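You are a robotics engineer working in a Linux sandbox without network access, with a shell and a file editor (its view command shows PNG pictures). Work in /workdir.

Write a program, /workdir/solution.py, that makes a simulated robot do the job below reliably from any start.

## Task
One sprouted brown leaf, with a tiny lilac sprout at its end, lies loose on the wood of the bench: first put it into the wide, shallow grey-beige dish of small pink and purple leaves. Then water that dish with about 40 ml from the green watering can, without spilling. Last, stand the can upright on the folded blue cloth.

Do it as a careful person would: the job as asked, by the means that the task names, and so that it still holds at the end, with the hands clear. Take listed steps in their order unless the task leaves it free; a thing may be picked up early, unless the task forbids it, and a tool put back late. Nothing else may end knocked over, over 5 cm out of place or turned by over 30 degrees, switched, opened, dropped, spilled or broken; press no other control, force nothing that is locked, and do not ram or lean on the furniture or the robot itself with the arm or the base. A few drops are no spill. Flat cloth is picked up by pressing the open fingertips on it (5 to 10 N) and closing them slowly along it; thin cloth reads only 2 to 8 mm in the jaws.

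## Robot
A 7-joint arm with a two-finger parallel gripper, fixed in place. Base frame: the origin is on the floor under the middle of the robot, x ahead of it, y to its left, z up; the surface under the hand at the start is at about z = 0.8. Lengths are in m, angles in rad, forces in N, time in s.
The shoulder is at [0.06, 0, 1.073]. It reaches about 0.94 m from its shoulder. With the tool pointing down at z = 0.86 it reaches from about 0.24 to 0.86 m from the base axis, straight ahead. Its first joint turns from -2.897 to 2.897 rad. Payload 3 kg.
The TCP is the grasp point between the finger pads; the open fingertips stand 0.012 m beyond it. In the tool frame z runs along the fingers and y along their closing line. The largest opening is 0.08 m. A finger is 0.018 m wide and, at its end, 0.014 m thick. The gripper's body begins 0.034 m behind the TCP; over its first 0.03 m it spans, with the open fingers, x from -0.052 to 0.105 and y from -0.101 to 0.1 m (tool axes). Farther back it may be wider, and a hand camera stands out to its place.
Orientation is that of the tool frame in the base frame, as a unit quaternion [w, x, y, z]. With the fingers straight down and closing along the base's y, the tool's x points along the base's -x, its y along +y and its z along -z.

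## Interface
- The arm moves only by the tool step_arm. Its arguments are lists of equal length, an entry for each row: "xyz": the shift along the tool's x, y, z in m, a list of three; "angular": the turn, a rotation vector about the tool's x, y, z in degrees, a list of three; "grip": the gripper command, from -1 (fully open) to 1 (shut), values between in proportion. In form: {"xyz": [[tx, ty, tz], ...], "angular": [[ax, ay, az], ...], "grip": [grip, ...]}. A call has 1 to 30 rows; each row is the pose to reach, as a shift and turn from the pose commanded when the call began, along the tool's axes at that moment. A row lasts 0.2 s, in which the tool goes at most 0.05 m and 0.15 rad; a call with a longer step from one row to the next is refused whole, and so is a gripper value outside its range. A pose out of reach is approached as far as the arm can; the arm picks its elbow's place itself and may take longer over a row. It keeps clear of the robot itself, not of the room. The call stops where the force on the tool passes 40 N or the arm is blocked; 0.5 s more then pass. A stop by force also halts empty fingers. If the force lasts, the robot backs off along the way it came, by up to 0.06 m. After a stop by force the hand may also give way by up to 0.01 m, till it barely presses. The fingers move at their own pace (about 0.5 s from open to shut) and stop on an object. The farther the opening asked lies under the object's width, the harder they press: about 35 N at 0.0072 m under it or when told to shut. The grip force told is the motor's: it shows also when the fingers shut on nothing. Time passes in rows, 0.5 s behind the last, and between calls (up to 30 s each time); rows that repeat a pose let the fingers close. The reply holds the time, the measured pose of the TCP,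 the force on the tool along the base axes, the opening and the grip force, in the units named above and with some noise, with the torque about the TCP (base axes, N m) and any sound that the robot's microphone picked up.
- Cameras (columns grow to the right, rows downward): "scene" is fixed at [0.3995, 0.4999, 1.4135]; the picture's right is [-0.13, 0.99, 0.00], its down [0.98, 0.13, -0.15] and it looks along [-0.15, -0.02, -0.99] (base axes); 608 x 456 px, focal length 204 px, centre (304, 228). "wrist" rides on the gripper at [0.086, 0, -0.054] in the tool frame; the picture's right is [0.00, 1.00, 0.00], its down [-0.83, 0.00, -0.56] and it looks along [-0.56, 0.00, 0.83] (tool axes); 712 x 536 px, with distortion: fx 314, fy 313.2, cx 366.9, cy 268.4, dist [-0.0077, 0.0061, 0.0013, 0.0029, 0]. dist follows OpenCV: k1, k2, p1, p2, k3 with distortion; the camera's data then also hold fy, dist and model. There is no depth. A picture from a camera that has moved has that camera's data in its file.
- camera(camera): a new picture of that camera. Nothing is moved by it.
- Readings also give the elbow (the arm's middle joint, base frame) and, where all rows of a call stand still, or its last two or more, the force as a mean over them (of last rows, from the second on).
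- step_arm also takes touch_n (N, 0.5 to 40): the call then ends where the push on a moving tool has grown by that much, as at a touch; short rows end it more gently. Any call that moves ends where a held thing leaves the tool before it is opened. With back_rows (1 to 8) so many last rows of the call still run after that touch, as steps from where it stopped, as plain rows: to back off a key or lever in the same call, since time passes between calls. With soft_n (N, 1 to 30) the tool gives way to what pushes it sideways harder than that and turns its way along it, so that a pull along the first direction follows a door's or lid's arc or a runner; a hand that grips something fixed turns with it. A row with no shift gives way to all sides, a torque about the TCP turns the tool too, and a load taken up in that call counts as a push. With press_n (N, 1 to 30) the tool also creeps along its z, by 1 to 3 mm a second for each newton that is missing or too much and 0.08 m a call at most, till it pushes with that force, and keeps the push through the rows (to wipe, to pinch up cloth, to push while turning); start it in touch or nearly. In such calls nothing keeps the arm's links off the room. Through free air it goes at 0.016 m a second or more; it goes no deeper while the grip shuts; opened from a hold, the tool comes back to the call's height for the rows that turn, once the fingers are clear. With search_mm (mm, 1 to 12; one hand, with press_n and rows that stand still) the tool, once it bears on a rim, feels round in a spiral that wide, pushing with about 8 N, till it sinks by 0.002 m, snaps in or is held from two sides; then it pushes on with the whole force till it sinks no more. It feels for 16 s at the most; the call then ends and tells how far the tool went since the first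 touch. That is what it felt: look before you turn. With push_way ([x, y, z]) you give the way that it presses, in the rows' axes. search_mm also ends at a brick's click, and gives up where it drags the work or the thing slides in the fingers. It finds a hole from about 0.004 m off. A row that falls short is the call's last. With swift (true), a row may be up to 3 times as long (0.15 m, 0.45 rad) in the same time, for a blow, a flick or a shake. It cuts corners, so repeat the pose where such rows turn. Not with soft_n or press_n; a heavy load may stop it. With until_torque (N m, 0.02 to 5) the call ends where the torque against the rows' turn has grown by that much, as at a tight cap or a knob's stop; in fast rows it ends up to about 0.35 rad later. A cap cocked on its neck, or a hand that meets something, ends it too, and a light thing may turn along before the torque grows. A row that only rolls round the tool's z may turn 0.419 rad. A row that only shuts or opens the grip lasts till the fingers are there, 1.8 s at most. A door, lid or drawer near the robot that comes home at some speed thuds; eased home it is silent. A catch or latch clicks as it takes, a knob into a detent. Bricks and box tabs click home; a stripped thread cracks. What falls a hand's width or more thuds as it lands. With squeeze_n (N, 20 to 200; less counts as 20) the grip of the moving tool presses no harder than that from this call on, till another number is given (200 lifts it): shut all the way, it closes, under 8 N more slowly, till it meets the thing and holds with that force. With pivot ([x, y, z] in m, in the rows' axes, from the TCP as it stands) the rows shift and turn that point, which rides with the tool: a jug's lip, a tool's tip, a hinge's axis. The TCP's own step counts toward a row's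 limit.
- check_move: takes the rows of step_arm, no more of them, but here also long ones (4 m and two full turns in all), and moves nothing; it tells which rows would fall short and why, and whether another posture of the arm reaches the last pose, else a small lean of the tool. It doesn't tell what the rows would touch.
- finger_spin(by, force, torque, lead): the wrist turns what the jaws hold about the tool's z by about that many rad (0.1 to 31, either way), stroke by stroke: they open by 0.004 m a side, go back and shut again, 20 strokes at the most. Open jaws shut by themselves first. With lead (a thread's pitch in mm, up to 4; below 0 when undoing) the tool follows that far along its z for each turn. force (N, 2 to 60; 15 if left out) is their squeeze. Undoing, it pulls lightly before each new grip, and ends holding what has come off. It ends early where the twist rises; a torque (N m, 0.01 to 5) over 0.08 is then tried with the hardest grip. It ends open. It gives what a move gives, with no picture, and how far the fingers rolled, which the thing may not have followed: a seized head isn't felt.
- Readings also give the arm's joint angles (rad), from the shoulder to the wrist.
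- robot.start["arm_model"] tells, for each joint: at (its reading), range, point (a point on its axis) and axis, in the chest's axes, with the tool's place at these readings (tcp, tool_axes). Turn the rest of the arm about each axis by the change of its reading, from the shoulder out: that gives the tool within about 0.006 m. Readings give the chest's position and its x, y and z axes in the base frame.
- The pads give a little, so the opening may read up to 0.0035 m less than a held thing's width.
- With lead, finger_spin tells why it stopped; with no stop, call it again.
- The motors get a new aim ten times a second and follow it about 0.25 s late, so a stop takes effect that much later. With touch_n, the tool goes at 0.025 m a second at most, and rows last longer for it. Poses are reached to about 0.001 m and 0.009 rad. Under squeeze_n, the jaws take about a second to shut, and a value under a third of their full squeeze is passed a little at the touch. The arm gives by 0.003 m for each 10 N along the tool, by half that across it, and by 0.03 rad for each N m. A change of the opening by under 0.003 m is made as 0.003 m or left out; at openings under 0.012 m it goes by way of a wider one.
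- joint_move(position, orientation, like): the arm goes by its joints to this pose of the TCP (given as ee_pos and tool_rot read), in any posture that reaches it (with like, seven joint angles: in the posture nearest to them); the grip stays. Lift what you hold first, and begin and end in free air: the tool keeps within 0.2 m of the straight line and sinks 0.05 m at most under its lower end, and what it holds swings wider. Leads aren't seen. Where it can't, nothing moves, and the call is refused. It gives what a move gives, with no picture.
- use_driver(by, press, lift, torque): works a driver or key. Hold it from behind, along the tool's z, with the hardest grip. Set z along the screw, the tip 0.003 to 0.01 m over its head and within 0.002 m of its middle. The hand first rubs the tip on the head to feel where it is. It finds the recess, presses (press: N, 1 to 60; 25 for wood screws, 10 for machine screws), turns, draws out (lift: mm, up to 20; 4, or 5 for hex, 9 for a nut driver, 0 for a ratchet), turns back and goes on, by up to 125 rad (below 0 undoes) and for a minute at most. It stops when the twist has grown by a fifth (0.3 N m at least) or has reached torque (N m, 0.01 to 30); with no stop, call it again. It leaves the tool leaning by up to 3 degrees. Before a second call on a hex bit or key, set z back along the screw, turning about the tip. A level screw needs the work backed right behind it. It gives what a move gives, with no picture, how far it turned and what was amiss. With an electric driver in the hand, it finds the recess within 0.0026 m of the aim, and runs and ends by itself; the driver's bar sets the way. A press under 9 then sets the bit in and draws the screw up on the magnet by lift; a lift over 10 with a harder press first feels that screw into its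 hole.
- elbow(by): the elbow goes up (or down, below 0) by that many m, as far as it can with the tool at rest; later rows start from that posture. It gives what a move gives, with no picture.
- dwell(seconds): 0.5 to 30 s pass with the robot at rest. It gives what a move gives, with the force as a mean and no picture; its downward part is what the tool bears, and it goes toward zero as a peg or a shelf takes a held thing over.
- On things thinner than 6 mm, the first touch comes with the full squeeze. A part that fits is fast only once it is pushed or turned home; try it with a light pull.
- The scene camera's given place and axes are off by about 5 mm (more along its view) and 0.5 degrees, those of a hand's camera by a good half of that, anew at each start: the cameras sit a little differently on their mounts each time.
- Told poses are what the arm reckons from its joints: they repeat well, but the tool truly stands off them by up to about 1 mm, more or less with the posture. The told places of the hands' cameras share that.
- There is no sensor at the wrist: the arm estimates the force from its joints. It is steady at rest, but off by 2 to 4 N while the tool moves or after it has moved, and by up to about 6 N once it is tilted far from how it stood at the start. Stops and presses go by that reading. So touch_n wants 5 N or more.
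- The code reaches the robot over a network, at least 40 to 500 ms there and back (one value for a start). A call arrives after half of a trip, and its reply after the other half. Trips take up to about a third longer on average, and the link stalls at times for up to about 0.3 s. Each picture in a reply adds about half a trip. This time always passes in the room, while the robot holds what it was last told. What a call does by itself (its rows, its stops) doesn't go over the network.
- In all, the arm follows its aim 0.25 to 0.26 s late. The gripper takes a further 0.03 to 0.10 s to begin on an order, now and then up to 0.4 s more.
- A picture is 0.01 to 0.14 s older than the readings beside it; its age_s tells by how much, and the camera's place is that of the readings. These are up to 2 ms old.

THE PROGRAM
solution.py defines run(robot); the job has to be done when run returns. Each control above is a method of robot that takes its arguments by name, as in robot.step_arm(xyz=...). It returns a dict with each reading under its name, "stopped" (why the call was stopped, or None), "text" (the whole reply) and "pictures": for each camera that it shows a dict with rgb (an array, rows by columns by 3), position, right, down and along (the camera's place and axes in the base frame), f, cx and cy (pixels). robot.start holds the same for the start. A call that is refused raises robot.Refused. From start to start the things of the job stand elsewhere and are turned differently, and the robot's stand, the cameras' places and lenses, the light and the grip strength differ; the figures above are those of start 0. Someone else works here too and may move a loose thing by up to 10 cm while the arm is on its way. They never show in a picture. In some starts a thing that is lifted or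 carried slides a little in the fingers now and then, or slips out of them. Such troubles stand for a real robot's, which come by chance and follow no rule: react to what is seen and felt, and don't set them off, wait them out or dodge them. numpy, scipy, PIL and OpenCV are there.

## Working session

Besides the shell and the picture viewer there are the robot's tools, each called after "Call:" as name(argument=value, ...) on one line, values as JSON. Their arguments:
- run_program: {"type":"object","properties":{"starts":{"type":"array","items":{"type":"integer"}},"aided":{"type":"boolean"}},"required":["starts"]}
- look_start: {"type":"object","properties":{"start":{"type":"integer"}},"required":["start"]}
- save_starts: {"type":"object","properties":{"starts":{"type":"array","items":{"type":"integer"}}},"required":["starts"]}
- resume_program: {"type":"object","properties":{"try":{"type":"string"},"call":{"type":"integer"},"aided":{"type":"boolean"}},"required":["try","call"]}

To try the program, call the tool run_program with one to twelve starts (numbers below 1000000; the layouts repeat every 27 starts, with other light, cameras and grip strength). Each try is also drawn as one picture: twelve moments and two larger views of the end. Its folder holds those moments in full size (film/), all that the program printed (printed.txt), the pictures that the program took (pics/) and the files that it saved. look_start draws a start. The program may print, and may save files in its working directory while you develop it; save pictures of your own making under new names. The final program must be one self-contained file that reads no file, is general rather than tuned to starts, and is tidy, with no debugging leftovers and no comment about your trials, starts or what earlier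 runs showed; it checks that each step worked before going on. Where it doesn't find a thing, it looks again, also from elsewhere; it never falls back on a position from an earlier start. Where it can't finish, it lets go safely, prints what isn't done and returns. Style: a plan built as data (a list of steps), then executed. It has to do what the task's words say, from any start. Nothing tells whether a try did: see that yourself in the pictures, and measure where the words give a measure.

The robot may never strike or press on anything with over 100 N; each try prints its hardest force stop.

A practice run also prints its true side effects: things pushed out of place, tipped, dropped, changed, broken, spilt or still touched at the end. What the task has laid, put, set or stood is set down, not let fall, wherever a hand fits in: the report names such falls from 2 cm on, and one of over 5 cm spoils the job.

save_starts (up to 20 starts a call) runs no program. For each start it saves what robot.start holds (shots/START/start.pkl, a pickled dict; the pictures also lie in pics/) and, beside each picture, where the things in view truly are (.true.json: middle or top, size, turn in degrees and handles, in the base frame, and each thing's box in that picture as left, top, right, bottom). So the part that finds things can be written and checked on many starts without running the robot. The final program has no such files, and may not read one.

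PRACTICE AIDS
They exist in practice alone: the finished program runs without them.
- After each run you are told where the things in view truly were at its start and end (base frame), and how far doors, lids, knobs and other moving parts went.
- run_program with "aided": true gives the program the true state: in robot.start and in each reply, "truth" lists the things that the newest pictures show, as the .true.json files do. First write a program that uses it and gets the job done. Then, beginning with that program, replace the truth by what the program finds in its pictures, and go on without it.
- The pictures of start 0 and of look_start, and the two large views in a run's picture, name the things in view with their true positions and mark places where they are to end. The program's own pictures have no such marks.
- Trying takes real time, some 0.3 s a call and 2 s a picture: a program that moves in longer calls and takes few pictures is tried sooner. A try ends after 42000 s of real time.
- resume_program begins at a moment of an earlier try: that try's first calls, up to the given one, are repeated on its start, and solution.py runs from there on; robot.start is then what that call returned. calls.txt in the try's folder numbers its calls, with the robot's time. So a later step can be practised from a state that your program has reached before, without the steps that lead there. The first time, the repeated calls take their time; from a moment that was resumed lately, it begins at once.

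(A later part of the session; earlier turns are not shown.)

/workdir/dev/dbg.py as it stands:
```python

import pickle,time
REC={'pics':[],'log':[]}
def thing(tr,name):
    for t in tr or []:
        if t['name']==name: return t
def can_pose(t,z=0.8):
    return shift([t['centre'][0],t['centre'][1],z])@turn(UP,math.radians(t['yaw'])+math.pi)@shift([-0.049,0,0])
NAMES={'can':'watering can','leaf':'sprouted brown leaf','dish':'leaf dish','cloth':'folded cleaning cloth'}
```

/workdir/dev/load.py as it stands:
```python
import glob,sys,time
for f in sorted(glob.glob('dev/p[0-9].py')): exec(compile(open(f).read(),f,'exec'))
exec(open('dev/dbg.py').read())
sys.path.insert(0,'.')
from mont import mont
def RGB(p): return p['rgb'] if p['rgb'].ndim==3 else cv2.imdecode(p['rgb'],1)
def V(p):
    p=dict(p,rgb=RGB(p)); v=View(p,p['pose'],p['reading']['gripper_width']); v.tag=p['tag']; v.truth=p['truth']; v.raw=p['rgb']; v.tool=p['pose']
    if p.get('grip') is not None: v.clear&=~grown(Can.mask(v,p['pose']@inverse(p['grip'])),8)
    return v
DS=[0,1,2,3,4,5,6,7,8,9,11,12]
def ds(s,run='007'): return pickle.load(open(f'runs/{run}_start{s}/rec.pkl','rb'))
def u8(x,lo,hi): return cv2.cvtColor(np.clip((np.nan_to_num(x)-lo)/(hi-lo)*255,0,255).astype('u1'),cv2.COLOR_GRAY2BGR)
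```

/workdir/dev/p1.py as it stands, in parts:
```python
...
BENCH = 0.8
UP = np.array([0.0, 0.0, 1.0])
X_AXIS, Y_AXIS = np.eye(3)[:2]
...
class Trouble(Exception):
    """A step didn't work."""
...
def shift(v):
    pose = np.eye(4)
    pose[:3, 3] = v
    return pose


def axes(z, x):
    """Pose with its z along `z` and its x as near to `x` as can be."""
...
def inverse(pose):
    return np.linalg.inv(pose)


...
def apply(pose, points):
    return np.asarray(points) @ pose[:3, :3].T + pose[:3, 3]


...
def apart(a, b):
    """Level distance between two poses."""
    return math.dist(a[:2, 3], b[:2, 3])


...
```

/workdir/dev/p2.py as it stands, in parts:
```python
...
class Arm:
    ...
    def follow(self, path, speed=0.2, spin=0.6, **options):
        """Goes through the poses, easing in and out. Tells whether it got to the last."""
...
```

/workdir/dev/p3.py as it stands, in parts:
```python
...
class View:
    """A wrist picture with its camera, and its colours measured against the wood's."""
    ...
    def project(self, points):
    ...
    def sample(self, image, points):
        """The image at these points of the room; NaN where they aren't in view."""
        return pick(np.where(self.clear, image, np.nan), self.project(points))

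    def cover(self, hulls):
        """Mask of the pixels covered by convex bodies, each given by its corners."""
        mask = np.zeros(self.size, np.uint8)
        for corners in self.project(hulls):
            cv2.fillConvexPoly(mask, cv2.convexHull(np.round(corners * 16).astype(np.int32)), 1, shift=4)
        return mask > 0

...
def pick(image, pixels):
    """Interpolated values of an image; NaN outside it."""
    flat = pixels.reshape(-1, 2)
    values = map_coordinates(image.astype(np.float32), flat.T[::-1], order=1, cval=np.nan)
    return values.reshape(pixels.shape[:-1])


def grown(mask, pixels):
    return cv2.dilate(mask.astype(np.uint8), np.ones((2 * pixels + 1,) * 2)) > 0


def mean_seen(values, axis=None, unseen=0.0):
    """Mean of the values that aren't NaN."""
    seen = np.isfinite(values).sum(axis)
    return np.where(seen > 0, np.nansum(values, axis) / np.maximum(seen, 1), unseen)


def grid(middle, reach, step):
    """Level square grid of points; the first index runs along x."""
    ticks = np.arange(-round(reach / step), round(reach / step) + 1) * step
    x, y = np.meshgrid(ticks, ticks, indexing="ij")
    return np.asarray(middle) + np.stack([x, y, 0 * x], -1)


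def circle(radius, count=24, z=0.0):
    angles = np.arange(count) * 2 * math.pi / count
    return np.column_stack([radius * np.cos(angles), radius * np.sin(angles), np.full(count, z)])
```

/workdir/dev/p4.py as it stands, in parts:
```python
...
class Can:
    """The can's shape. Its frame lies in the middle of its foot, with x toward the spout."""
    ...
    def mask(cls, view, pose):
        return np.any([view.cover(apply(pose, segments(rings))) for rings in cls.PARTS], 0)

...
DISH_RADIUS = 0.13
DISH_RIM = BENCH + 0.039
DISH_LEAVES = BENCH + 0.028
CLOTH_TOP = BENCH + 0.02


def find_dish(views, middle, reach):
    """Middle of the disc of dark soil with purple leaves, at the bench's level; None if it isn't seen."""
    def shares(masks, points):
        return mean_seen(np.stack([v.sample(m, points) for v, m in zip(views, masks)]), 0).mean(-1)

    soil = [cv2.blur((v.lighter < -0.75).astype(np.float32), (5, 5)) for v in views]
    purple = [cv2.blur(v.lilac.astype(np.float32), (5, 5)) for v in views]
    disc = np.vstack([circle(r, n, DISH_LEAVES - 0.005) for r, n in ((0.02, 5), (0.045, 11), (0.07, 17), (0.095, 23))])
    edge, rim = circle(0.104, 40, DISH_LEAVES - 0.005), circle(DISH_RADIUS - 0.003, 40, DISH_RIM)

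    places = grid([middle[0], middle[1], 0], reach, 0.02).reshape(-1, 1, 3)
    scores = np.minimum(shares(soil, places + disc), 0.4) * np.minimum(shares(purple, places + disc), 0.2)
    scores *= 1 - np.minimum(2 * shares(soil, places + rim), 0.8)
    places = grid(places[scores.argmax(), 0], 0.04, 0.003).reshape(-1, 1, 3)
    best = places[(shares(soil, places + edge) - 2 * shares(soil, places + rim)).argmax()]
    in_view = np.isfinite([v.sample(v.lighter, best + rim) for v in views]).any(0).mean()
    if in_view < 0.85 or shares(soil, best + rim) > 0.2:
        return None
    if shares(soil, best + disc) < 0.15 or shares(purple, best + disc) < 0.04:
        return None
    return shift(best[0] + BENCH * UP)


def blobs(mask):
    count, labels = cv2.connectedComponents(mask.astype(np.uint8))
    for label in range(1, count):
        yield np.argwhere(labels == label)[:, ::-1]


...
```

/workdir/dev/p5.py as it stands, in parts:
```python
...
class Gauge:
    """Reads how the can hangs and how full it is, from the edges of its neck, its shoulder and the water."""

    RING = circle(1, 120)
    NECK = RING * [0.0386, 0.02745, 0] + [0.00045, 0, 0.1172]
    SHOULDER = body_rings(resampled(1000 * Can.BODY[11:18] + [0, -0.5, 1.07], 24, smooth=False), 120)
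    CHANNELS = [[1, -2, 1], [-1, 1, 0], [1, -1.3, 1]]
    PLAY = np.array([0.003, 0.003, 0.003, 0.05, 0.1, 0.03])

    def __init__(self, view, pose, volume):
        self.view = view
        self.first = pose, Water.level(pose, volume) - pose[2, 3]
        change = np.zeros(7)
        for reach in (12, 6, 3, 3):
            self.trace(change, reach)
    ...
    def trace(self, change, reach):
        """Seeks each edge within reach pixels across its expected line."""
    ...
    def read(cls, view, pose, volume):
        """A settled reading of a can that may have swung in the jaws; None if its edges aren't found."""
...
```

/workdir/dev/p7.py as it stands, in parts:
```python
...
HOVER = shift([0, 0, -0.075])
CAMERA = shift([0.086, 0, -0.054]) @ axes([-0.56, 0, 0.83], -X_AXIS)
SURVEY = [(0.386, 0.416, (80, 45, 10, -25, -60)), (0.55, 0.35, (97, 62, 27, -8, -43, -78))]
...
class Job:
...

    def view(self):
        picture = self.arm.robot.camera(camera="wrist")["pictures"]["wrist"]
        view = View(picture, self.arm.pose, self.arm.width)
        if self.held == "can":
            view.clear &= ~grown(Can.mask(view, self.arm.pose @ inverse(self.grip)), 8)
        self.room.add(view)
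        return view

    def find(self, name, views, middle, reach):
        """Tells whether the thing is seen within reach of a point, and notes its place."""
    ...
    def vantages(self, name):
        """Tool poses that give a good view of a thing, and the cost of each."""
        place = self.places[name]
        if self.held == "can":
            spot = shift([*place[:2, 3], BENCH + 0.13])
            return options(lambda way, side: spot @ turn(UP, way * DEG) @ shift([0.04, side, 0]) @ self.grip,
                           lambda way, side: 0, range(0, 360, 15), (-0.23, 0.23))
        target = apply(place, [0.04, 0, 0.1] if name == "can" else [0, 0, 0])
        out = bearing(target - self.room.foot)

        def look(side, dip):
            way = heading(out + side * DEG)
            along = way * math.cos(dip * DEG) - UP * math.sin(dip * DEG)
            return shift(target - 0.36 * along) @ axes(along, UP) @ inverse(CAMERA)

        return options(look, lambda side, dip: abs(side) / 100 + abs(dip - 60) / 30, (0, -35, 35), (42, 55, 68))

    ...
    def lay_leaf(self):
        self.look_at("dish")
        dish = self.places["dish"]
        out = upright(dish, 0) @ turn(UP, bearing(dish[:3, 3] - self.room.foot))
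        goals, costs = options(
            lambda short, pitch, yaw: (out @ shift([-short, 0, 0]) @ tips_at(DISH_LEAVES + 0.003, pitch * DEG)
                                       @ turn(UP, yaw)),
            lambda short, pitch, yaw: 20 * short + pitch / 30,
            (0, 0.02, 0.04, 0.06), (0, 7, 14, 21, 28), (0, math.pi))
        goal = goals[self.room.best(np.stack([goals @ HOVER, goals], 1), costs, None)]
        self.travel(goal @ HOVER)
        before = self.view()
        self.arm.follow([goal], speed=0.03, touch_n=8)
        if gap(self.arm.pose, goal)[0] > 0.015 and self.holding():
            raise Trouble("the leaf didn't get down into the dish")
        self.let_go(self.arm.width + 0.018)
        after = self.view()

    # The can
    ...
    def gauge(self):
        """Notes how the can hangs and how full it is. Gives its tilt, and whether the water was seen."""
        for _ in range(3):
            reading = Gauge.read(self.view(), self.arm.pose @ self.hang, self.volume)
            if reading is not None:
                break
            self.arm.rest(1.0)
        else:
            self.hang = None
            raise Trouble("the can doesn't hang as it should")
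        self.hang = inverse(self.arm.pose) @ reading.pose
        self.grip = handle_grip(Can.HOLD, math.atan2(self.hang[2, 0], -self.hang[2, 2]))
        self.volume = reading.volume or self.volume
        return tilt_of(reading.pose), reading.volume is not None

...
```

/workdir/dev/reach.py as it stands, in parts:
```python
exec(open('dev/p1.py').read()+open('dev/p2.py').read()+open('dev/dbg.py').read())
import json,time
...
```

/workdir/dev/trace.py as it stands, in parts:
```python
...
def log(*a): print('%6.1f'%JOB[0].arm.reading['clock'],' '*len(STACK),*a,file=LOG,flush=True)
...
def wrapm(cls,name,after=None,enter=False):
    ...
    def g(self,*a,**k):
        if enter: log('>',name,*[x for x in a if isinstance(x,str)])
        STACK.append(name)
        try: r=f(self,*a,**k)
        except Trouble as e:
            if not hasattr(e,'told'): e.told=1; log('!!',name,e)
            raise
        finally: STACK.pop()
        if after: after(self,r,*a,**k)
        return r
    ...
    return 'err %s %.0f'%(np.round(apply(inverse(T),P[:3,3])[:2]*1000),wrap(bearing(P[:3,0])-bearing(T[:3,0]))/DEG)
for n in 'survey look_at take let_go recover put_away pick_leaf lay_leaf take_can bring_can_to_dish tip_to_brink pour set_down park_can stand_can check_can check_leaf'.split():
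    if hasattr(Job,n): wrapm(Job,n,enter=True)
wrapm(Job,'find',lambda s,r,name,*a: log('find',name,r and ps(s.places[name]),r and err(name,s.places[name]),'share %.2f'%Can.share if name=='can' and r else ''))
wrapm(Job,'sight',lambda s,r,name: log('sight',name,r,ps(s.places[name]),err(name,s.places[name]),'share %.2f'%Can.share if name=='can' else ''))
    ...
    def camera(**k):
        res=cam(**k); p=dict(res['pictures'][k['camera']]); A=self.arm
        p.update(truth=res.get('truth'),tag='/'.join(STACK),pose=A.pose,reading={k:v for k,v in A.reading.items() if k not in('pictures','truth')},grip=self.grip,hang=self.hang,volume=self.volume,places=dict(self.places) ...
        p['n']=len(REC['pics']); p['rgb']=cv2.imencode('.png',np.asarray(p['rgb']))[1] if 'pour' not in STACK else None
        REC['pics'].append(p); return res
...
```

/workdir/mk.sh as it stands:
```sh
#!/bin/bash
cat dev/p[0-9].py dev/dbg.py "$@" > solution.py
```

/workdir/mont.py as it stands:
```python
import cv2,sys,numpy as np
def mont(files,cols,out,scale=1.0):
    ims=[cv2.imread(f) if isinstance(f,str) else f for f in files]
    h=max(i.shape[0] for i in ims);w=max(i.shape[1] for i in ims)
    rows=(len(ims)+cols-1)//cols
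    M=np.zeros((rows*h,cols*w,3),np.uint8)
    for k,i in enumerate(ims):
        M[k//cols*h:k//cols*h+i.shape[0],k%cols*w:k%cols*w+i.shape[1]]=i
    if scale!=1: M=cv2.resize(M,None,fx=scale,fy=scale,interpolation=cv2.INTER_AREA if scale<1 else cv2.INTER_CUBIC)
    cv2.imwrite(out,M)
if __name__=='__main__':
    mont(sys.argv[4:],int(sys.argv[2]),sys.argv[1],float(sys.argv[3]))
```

View /workdir/v/a.png

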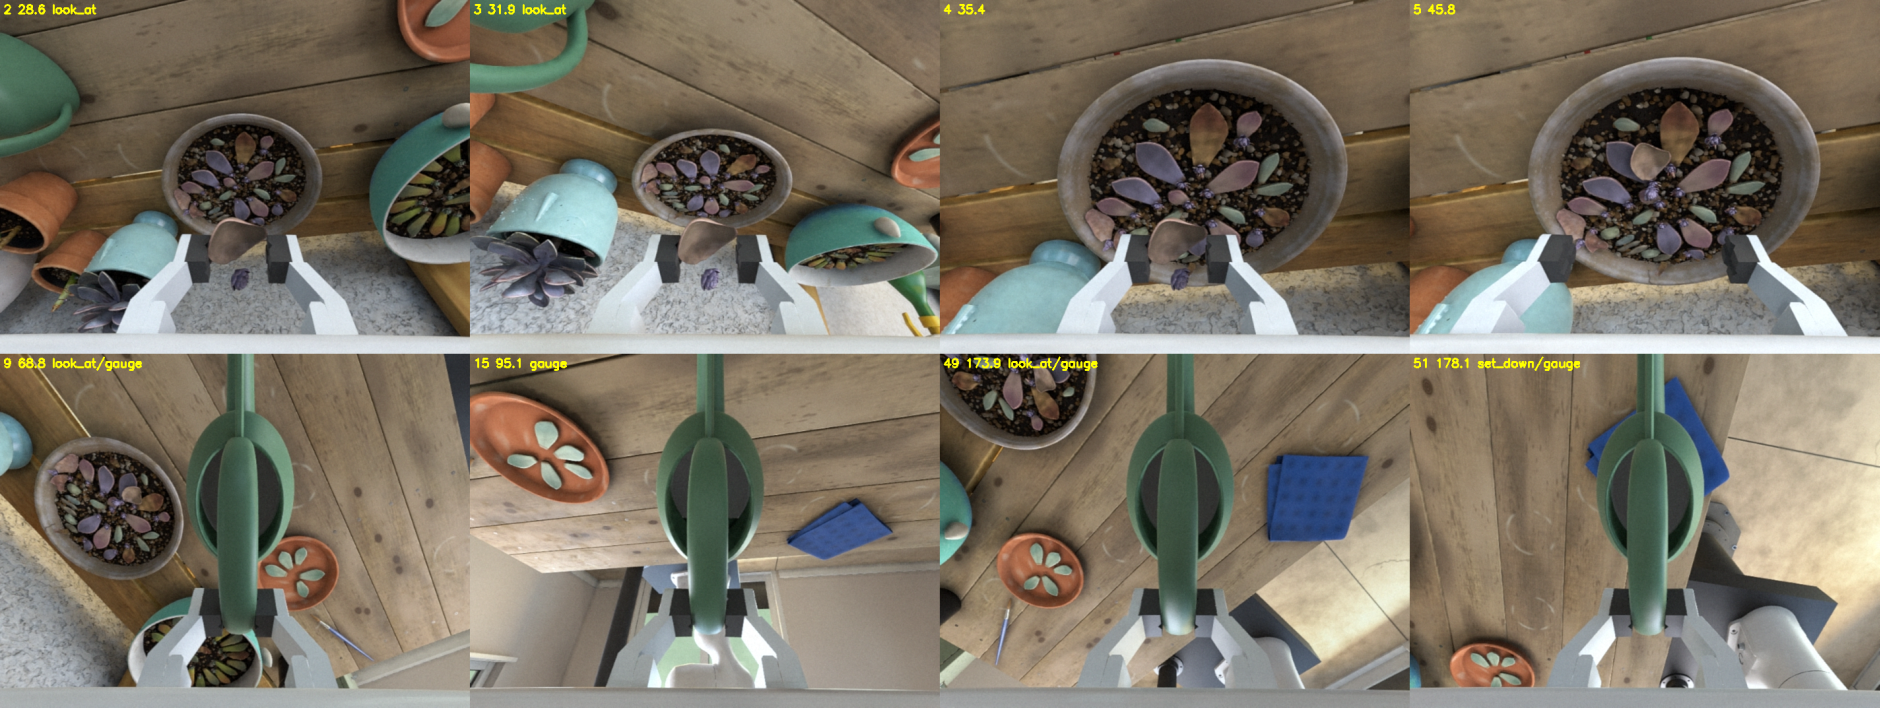

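```bash
cd /workdir && cat > dev/t5.py <<'E'
exec(open('dev/load.py').read())
d=ds(3,'012'); ims=[]
for n in (2,3,4,10):
    p=d['pics'][n]; v=V(p); D=np.array([0.194,0.825,0.8])
    P=grid(D+[0,0,0.025],0.17,0.001)
    ims.append(np.nan_to_num(np.stack([pick(v.rgb[...,c],v.project(P)) for c in (2,1,0)],-1)).astype('u1'))
    ims.append(u8(v.sample(v.lighter,P),-1.5,0.5)); ims.append(u8(v.sample(v.lighter<-0.75,P),0,1)); ims.append(u8(v.sample(v.lilac,P),0,1))
    print(n,[(r,z,round(float(mean_seen(v.sample(v.lighter,D+circle(r,60,z)))),2)) for r,z in((0.09,.02),(0.1,.02),(0.104,.02),(0.108,.02),(0.112,.022),(0.116,.028),(0.12,.035),(0.125,.039),(0.129,.039))])
mont(ims,4,'v/a.png',1)
E
python3 dev/t5.py
```

```text
2 [(0.09, 0.02, -0.83), (0.1, 0.02, -0.96), (0.104, 0.02, -0.93), (0.108, 0.02, -0.32), (0.112, 0.022, -0.15), (0.116, 0.028, -0.09), (0.12, 0.035, 0.06), (0.125, 0.039, -0.0), (0.129, 0.039, -0.29)]
3 [(0.09, 0.02, -0.84), (0.1, 0.02, -1.02), (0.104, 0.02, -0.92), (0.108, 0.02, -0.27), (0.112, 0.022, -0.08), (0.116, 0.028, -0.03), (0.12, 0.035, 0.06), (0.125, 0.039, -0.03), (0.129, 0.039, -0.27)]
4 [(0.09, 0.02, -0.92), (0.1, 0.02, -1.03), (0.104, 0.02, -0.82), (0.108, 0.02, -0.25), (0.112, 0.022, -0.17), (0.116, 0.028, -0.1), (0.12, 0.035, 0.15), (0.125, 0.039, -0.04), (0.129, 0.039, -0.08)]
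10 [(0.09, 0.02, -1.07), (0.1, 0.02, -1.1), (0.104, 0.02, -0.96), (0.108, 0.02, -0.75), (0.112, 0.022, -0.43), (0.116, 0.028, -0.25), (0.12, 0.035, -0.25), (0.125, 0.039, -0.34), (0.129, 0.039, -0.28)]
```

View /workdir/v/a.png

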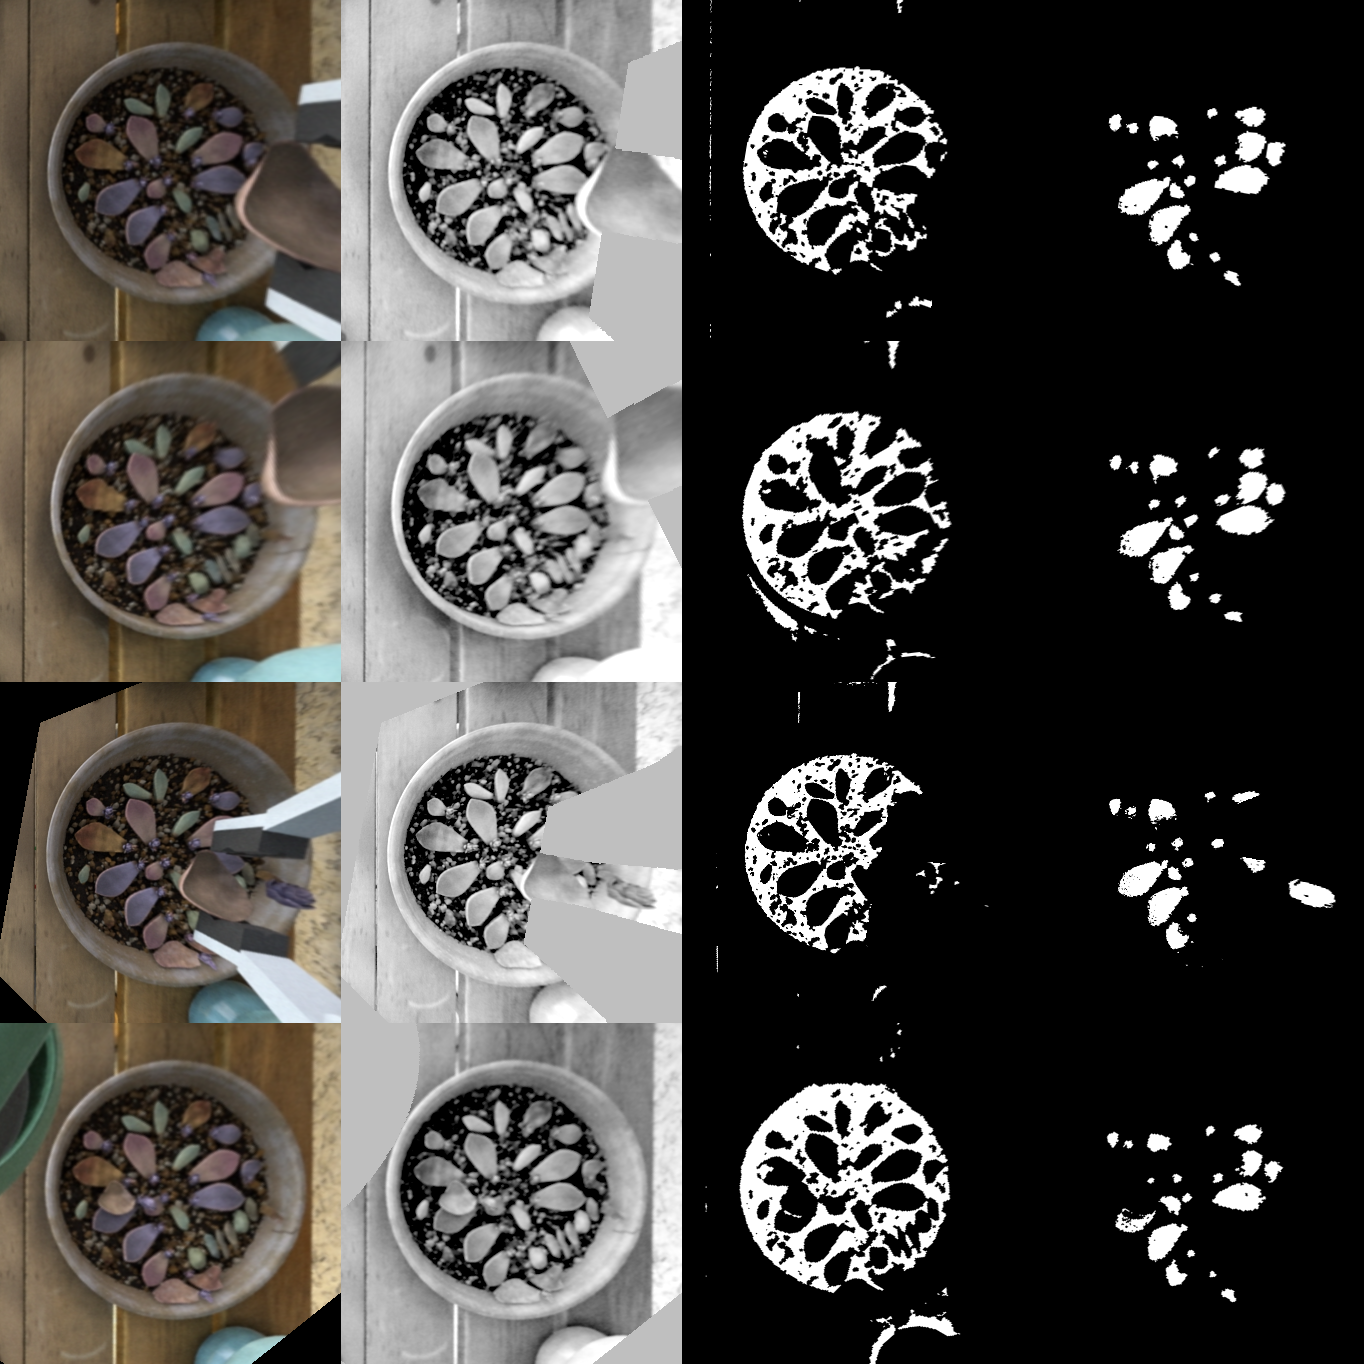

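```bash
cd /workdir && python3 - <<'E'
s=open('dev/p4.py').read()
s=s.replace('''    edge, rim = circle(0.104, 40, DISH_LEAVES - 0.005), circle(DISH_RADIUS - 0.003, 40, DISH_RIM)
''','''    edge, wall = circle(0.100, 40, DISH_SOIL), circle(0.114, 40, DISH_SOIL + 0.005)
    rim = circle(DISH_RADIUS - 0.005, 40, DISH_RIM)
''')
s=s.replace("circle(r, n, DISH_LEAVES - 0.005)","circle(r, n, DISH_SOIL)")
s=s.replace("DISH_LEAVES = BENCH + 0.028\n","DISH_LEAVES = BENCH + 0.028\nDISH_SOIL = BENCH + 0.02\n")
s=s.replace('''    best = places[(shares(soil, places + edge) - 2 * shares(soil, places + rim)).argmax()]
''','''    best = places[(shares(soil, places + edge) - shares(soil, places + wall) - shares(soil, places + rim)).argmax()]
''')
s=s.replace('''    if in_view < 0.85 or shares(soil, best + rim) > 0.2:
        return None
    if shares(soil, best + disc) < 0.15 or shares(purple, best + disc) < 0.04:
''','''    find_dish.last = [in_view, shares(soil, best + edge)-shares(soil, best + wall), shares(soil, best + rim), shares(soil, best + disc), shares(purple, best + disc)]
    if in_view < 0.6 or shares(soil, best + rim) > 0.2:
        return None
    if shares(soil, best + disc) < 0.15 or shares(purple, best + disc) < 0.04:
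''')
open('dev/p4.py','w').write(s)
E
cat > dev/t5.py <<'E'
exec(open('dev/load.py').read())
np.set_printoptions(precision=2,suppress=True,linewidth=200)
F=np.array([0.06,0,0.8])
for s,run in [(s,'007') for s in DS]+[(3,'012')]:
    d=ds(s,run); D=np.array(thing(sum([p['truth'] for p in d['pics']],[]),'leaf dish')['centre']); o=[]
    for p in d['pics'][:11]:
        P=find_dish([V(p)],F,1.05)
        if P is not None: o.append('%s %.0f%s'%(p['tag'][:4],1000*apart(P,shift(D)),np.array(find_dish.last) if apart(P,shift(D))>0.014 or find_dish.last[1]<0.3 else ''))
    print(s,' | '.join(o))
E
python3 dev/t5.py
cat > dev/t6.py <<'E'
exec(open('dev/load.py').read())
np.set_printoptions(precision=1,suppress=True,linewidth=220)
data=[]
for f in sorted(glob.glob('runs/00[89]_start*/rec.pkl')):
    d=pickle.load(open(f,'rb')); L={p['tag']:p for p in d['pics']}
    data.append([(V(L[t]),L[t]['pose']@inverse(d['G'])) for t in ('t20','t24','t26','t28') ])
d=ds(3,'012'); data.append([(V(p),p['pose']@inverse(p['grip'])) for p in d['pics'] if p['tag']=='set_down/gauge'][::3][:4])
for ch in ([-1,1,0],[-0.7,1.4,-0.7],[-0.8,1.2,-0.4]):
    Gauge.CHANNELS[1]=ch; print(ch)
    print(' | '.join(' '.join('X' if g is None else '%.0f'%(g.volume or 0) for g in [Gauge.read(v,N,290) for v,N in r]) for r in data))
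E
python3 dev/t6.py
```

```text
0 surv 12 | surv 4 | leaf 10 | dish 8 | can 5
1 surv 13 | surv 10 | dish 7 | can 13
2 surv 10 | surv 12 | dish 6 | can 106[0.72 0.23 0.06 0.27 0.06]
3 surv 2 | surv 6 | dish 1 | can 5
4 surv 4 | surv 4 | dish 7 | can 5
5 surv 5 | surv 6 | leaf 6 | dish 2 | can 10[0.85 0.27 0.01 0.37 0.17]
6 surv 5 | surv 5 | dish 4 | can 2
7 surv 9 | surv 12 | dish 4 | can 14
8 surv 4 | surv 3 | dish 3 | can 5[0.75 0.2  0.05 0.34 0.19]
9 surv 16[1.   0.58 0.01 0.45 0.2 ] | surv 16[0.93 0.57 0.01 0.49 0.18] | dish 10 | can 54[0.78 0.31 0.08 0.34 0.18]
11 surv 5 | surv 9 | surv 13 | dish 7
12 surv 5 | surv 8 | leaf 3 | dish 9 | can 8[0.85 0.29 0.03 0.33 0.2 ]
3 surv 2 | look 1 | look 2 |  4 |  5 | look 10 | take 6 | look 7 | look 9
[-1, 1, 0]
323 320 324 325 | 288 293 294 293 | 239 249 245 245 | 266 262 268 267 | 255 259 256 257 | 241 237 221 199 | 301 303 305 296 | 312 314 315 319 | 276 276 278 279 | 331 331 332 328 | 254 254 256 257 | 286 286 287 288 | X X X X
[-0.7, 1.4, -0.7]
322 319 325 325 | 287 291 293 292 | 241 248 243 244 | 265 269 266 268 | 255 259 256 257 | 241 237 221 199 | 300 301 303 296 | 310 313 315 319 | 275 276 277 278 | 330 330 332 329 | 254 254 255 256 | 283 286 286 288 | 201 204 207 200
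[-0.8, 1.2, -0.4]
322 320 324 325 | 288 292 293 292 | 240 248 244 245 | 265 268 267 267 | 255 259 256 257 | 241 237 221 199 | 300 302 304 296 | 311 314 315 319 | 275 276 277 278 | 330 330 332 328 | 254 254 255 256 | 284 286 286 288 | 200 204 207 195
```

```bash
cd /workdir && sed -i 's/\[-1, 1, 0\], \[1, -1.3, 1\]/[-0.7, 1.4, -0.7], [1, -1.3, 1]/' dev/p5.py && cat > dev/t5.py <<'E'
exec(open('dev/load.py').read())
np.set_printoptions(precision=2,suppress=True,linewidth=200)
F=np.array([0.06,0,0.8]); ims=[]
for s,run in [(s,'007') for s in DS]+[(3,'012')]:
    d=ds(s,run); D=np.array(thing(sum([p['truth'] for p in d['pics']],[]),'leaf dish')['centre']); o=[]
    for p in d['pics'][:11]:
        v=V(p); P=find_dish([v],F,1.05)
        if P is not None:
            o.append('%s %.0f %.2f'%(p['tag'][:4],1000*apart(P,shift(D)),find_dish.last[1]))
            if apart(P,shift(D))>0.03:
                im=v.raw[...,::-1].copy(); cv2.polylines(im,[v.project(apply(P,circle(0.13,40,0.039))).astype(np.int32)],True,(0,0,255)); ims+=[im,u8(v.lighter<-0.75,0,1)]
    print(s,' | '.join(o))
mont(ims,4,'v/a.png',0.65)
E
python3 dev/t5.py
```

```text
0 surv 12 0.59 | surv 4 0.51 | leaf 10 0.42 | dish 8 0.71 | can 5 0.48
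1 surv 13 0.59 | surv 10 0.62 | dish 7 0.70 | can 13 0.39
2 surv 10 0.56 | surv 12 0.52 | dish 6 0.68 | can 106 0.23
3 surv 2 0.59 | surv 6 0.60 | dish 1 0.66 | can 5 0.41
4 surv 4 0.62 | surv 4 0.59 | dish 7 0.70 | can 5 0.33
5 surv 5 0.52 | surv 6 0.47 | leaf 6 0.37 | dish 2 0.67 | can 10 0.27
6 surv 5 0.56 | surv 5 0.56 | dish 4 0.71 | can 2 0.40
7 surv 9 0.57 | surv 12 0.39 | dish 4 0.67 | can 14 0.30
8 surv 4 0.53 | surv 3 0.52 | dish 3 0.69 | can 5 0.20
9 surv 16 0.58 | surv 16 0.57 | dish 10 0.69 | can 54 0.31
11 surv 5 0.39 | surv 9 0.61 | surv 13 0.70 | dish 7 0.70
12 surv 5 0.54 | surv 8 0.48 | leaf 3 0.41 | dish 9 0.69 | can 8 0.29
3 surv 2 0.57 | look 1 0.60 | look 2 0.61 |  4 0.48 |  5 0.51 | look 10 0.62 | take 6 0.60 | look 7 0.79 | look 9 0.77
```

View /workdir/v/a.png

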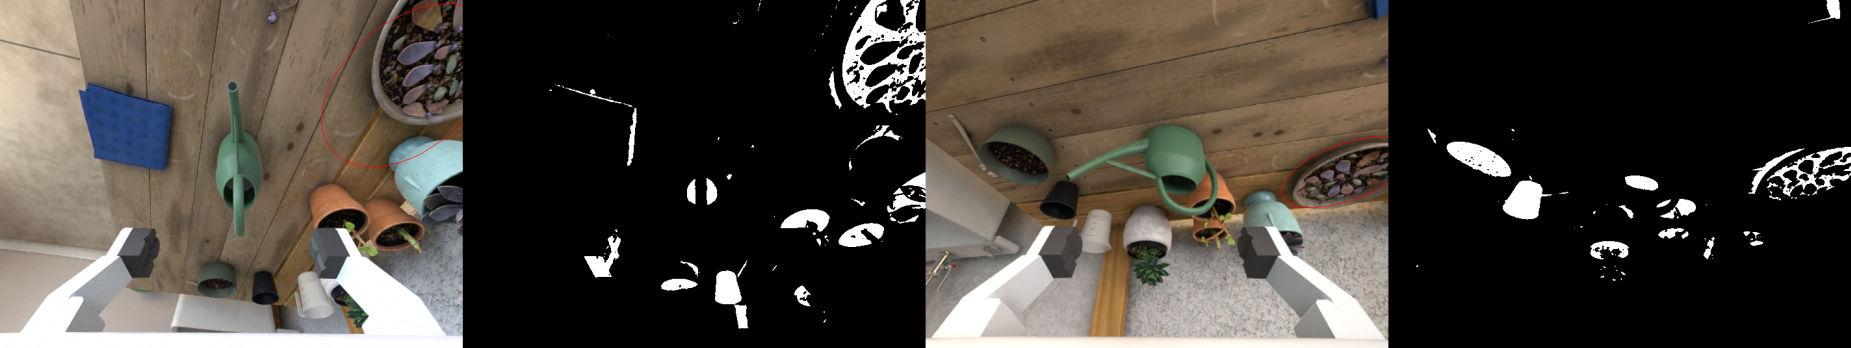

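```bash
cd /workdir && python3 - <<'E'
s=open('dev/p4.py').read()
a=s.index("    best = places[(shares(soil, places + edge)"); b=s.index("def blobs")
s=s[:a]+'''    steps = shares(soil, places + edge) - shares(soil, places + wall) - shares(soil, places + rim)
    best = places[steps.argmax()]
    in_view = np.isfinite([v.sample(v.lighter, best + rim) for v in views]).any(0).mean()
    find_dish.last = np.array([in_view, steps.max(), shares(soil, best + disc), shares(purple, best + disc)])
    if in_view < 0.6 or steps.max() < 0.33 or shares(soil, best + disc) < 0.15 or shares(purple, best + disc) < 0.04:
        return None
    return shift(best[0] + BENCH * UP)


'''+s[b:]
s=s.rstrip('\n')+'''


def changed(before, after, middle):
    """Share of a leaf-sized disc that looks different in two views, at its highest near a point."""
    patch = grid(middle, 0.06, 0.002)
    old, new = (np.stack([view.sample(cv2.GaussianBlur(image, (0, 0), 1.5), patch)
                          for image in (view.lighter, 2 * view.greener, 2 * view.bluer)]) for view in (before, after))
    differs = (np.linalg.norm(np.nan_to_num(new - old), axis=0) > 0.25).astype(np.float32)
    return cv2.blur(differs, (13, 13)).max()

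'''
open('dev/p4.py','w').write(s)

s=open('dev/p7.py').read()
s=s.replace('''CAMERA = shift([0.086, 0, -0.054]) @ axes([-0.56, 0, 0.83], -X_AXIS)''','''SIGHT_LINE = shift([0.086, 0, -0.054]) @ axes([-0.44, 0, 0.9], -X_AXIS)    # from the camera, clear of the fingers''')
s=s.replace("inverse(CAMERA)","inverse(SIGHT_LINE)").replace("abs(dip - 60) / 30, (0, -35, 35), (42, 55, 68))","abs(dip - 62) / 30, (0, -35, 35), (45, 58, 70))")
s=s.replace('''    def view(self):
        picture = self.arm.robot.camera(camera="wrist")["pictures"]["wrist"]
        view = View(picture, self.arm.pose, self.arm.width)
        if self.held == "can":
            view.clear &= ~grown(Can.mask(view, self.arm.pose @ inverse(self.grip)), 8)
''','''    def view(self):
        """A picture of the bench, with what the hand holds left out."""
        view = self.arm.view()
        if self.held == "can":
            view.clear &= ~grown(Can.mask(view, self.arm.pose @ inverse(self.grip)), 8)
        elif self.held == "leaf":
            view.clear &= ~view.cover([apply(self.arm.pose, list(product((-0.03, 0.03), (-0.02, 0.02), (-0.008, 0.008))))])
''')
s=s.replace("Gauge.read(self.view(),","Gauge.read(self.arm.view(),")
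s=s.replace('''        before = self.view()
        self.arm.follow([goal], speed=0.03, touch_n=8)
''','''        before = self.view()
        if self.find("dish", [before], dish[:3, 3], 0.16) and apart(dish, self.places["dish"]) > 0.03:
            raise Trouble("the dish has been moved")
        self.arm.follow([goal], speed=0.03, touch_n=8)
''')
s=s.replace('''        after = self.view()
''','''        share = changed(before, self.view(), goal[:3, 3] - 0.008 * UP)
        log('changed', share)
''')
open('dev/p7.py','w').write(s)
s=open('dev/p2.py').read()
s=s.rstrip('\n')+'''

    def view(self):
        return View(self.robot.camera(camera="wrist")["pictures"]["wrist"], self.pose, self.width)

'''
open('dev/p2.py','w').write(s)
s=open('dev/trace.py').read()
s=s.replace("""'share %.2f'%Can.share if name=='can' and r else ''))""","""'share %.2f'%Can.share if name=='can' and r else find_dish.last if name=='dish' else ''))""")
s=s.replace("for n in 'survey","for n in 'survey").replace("log('>',name,","name=='survey' and all(x in self.places for x in a) or log('>',name,")
open('dev/trace.py','w').write(s)
E
python3 dev/t5.py | cut -c1-150 | head -13; ./mk.sh dev/trace.py
```

```text
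0 surv 12 0.57 | surv 4 0.48 | leaf 10 0.41 | dish 8 0.71 | can 5 0.44
1 surv 13 0.58 | surv 10 0.59 | dish 7 0.70 | can 13 0.38
2 surv 10 0.52 | surv 12 0.50 | dish 6 0.68
3 surv 2 0.56 | surv 6 0.56 | dish 1 0.66 | can 5 0.40
4 surv 4 0.58 | surv 4 0.54 | dish 7 0.70
5 surv 5 0.50 | surv 6 0.44 | leaf 6 0.36 | dish 2 0.67
6 surv 5 0.56 | surv 5 0.54 | dish 4 0.71 | can 2 0.34
7 surv 9 0.57 | surv 12 0.39 | dish 4 0.67
8 surv 4 0.51 | surv 3 0.50 | dish 3 0.69
9 surv 16 0.57 | surv 16 0.56 | dish 10 0.69
11 surv 5 0.38 | surv 9 0.61 | surv 13 0.69 | dish 7 0.70
12 surv 5 0.52 | surv 8 0.44 | leaf 3 0.37 | dish 9 0.69
3 surv 2 0.54 | look 1 0.60 | look 2 0.60 |  4 0.48 |  5 0.51 | look 10 0.61 | take 6 0.60 | look 7 0.78 | look 9 0.77Traceback (most recent call last):
  File "/workdir/dev/t5.py", line 13, in <module>
    mont(ims,4,'v/a.png',0.65)
    ~~~~^^^^^^^^^^^^^^^^^^^^^^
  File "/workdir/mont.py", line 4, in mont
    h=max(i.shape[0] for i in ims);w=max(i.shape[1] for i in ims)
ValueError: max() iterable argument is empty
```

Call:
run_program(starts=[0,9,26,11], aided=true)

```text
start 0: the program ran to its end; ended at 223 s after 138 calls; force stops 0; side effects: none; picture: runs/013_start0/film.png
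truly, at the start (base frame, m): sprouted brown leaf middle [0.327, 0.531, 0.809], turned -132.0 degrees; leaf dish middle [0.294, 0.825, 0.819], turned 0.0 degrees; watering can middle [0.625, 0.67, 0.894], turned -3.0 degrees; folded cleaning cloth middle [0.159, 0.361, 0.81], turned -155.0 degrees; callused leaf middle [0.039, 0.567, 0.809], turned 0.0 degrees; callused leaf middle [0.047, 0.596, 0.81], turned 0.0 degrees; callused leaf middle [0.034, 0.624, 0.808], turned 0.0 degrees; wide clay saucer middle [0.01, 0.595, 0.811], turned 0.0 degrees; callused leaf middle [-0.011, 0.566, 0.809], turned 0.0 degrees; sprouted pink leaf middle [0.246, 0.754, 0.824], turned 0.0 degrees; sprouted long green leaf middle [0.024, 0.772, 0.874], turned 0.0 degrees; bare long green leaf middle [0.048, 0.785, 0.873], turned 0.0 degrees; sprouted yellowed leaf middle [0.001, 0.768, 0.874], turned 0.0 degrees; sprouted shrivelled leaf middle [0.277, 0.758, 0.823], turned 0.0 degrees; bare green leaf middle [0.315, 0.738, 0.821], turned 0.0 degrees; bare long green leaf middle [-0.02, 0.759, 0.873], turned 0.0 degrees
truly, at the end (base frame, m): sprouted brown leaf middle [0.272, 0.789, 0.832], turned 117.0 degrees; leaf dish middle [0.294, 0.825, 0.819], turned 0.0 degrees; watering can middle [0.19, 0.341, 0.914], turned 150.0 degrees; folded cleaning cloth middle [0.159, 0.361, 0.81], turned -155.0 degrees; callused leaf middle [0.039, 0.567, 0.809], turned 0.0 degrees; callused leaf middle [-0.011, 0.566, 0.809], turned 0.0 degrees; callused leaf middle [0.047, 0.596, 0.81], turned 0.0 degrees; wide clay saucer middle [0.01, 0.595, 0.811], turned 0.0 degrees; callused leaf middle [0.034, 0.624, 0.808], turned 0.0 degrees; callused leaf middle [-0.03, 0.596, 0.81], turned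 0.0 degrees
Poured 40 ml.
Done.

start 9: the program ran to its end; ended at 188 s after 137 calls; force stops 0; side effects: none; picture: runs/013_start9/film.png
truly, at the start (base frame, m): sprouted brown leaf middle [0.277, 0.524, 0.809], turned 52.0 degrees; leaf dish middle [0.244, 0.825, 0.819], turned 0.0 degrees; watering can middle [0.71, 0.611, 0.894], turned 150.0 degrees; folded cleaning cloth middle [0.325, 0.36, 0.81], turned 115.0 degrees; bare green leaf middle [0.265, 0.738, 0.821], turned 0.0 degrees; sprouted shrivelled leaf middle [0.227, 0.758, 0.823], turned 0.0 degrees; sprouted pink leaf middle [0.196, 0.754, 0.824], turned 0.0 degrees; bare shrivelled leaf middle [0.313, 0.765, 0.82], turned 3.0 degrees; sprouted purple leaf middle [0.268, 0.776, 0.823], turned 0.0 degrees
truly, at the end (base frame, m): leaf dish middle [0.244, 0.825, 0.819], turned 0.0 degrees; watering can middle [0.357, 0.379, 0.914], turned -161.0 degrees; folded cleaning cloth middle [0.325, 0.36, 0.81], turned 115.0 degrees
Poured 46 ml.
Done.

start 26: the program ran to its end; ended at 295 s after 129 calls; force stops 0; side effects: none; picture: runs/013_start26/film.png
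truly, at the start (base frame, m): sprouted brown leaf middle [0.245, 0.535, 0.809], turned -24.0 degrees; leaf dish middle [0.194, 0.825, 0.819], turned 0.0 degrees; watering can middle [0.475, 0.568, 0.894], turned -178.0 degrees; folded cleaning cloth middle [0.111, 0.314, 0.81], turned 174.0 degrees; callused leaf middle [-0.111, 0.566, 0.809], turned 0.0 degrees; callused leaf middle [-0.061, 0.567, 0.809], turned 0.0 degrees; callused leaf middle [-0.13, 0.596, 0.81], turned 0.0 degrees; wide clay saucer middle [-0.09, 0.595, 0.811], turned 0.0 degrees; callused leaf middle [-0.053, 0.596, 0.81], turned 0.0 degrees; callused leaf middle [-0.066, 0.624, 0.808], turned 0.0 degrees; bare long green leaf middle [-0.12, 0.759, 0.873], turned 0.0 degrees; leaf brush middle [-0.31, 0.57, 0.805], turned 20.0 degrees; sprouted yellowed leaf middle [-0.099, 0.768, 0.874], turned 0.0 degrees; sprouted long green leaf middle [-0.138, 0.768, 0.875], turned 0.0 degrees; sprouted long green leaf middle [-0.076, 0.772, 0.874], turned 0.0 degrees; sprouted shrivelled leaf middle [-0.158, 0.776, 0.873], turned 1.0 degrees
truly, at the end (base frame, m): sprouted brown leaf middle [0.245, 0.535, 0.809], turned -24.0 degrees; leaf dish middle [0.194, 0.825, 0.819], turned 0.0 degrees; watering can middle [0.475, 0.568, 0.894], turned -178.0 degrees; folded cleaning cloth middle [0.111, 0.314, 0.81], turned 174.0 degrees
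Trouble: no cloth is to be seen.
Trouble: no cloth is to be seen.
Trouble: no cloth is to be seen.
Trouble: no cloth is to be seen.
Trouble: no cloth is to be seen.
Not done: put the leaf into the dish; water the dish; stand the can on the cloth.

start 11: the program ran to its end; ended at 263 s after 187 calls; force stops 0; side effects: none; picture: runs/013_start11/film.png
truly, at the start (base frame, m): sprouted brown leaf middle [0.471, 0.193, 0.809], turned -118.0 degrees; leaf dish middle [0.775, 0.206, 0.819], turned -90.0 degrees; watering can middle [0.575, -0.204, 0.894], turned -86.0 degrees; folded cleaning cloth middle [0.304, 0.36, 0.81], turned 78.0 degrees; jade cutting middle [0.746, -0.15, 0.897], turned -90.0 degrees; clay pot with the jade middle [0.746, -0.15, 0.847], turned -90.0 degrees; tub of potting mix middle [0.53, -0.56, 0.831], turned -90.0 degrees
truly, at the end (base frame, m): sprouted brown leaf middle [0.763, 0.204, 0.836], turned -111.0 degrees; leaf dish middle [0.775, 0.206, 0.819], turned -90.0 degrees; watering can middle [0.352, 0.355, 0.914], turned -179.0 degrees; folded cleaning cloth middle [0.304, 0.36, 0.81], turned 78.0 degrees; callused leaf middle [0.517, 0.461, 0.809], turned -90.0 degrees; callused leaf middle [0.546, 0.453, 0.81], turned -90.0 degrees; callused leaf middle [0.516, 0.511, 0.809], turned -90.0 degrees
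Trouble: the leaf isn't in the fingers.
Trouble: the leaf isn't in the fingers.
Trouble: the leaf isn't in the fingers.
Poured 40 ml.
Done.
```

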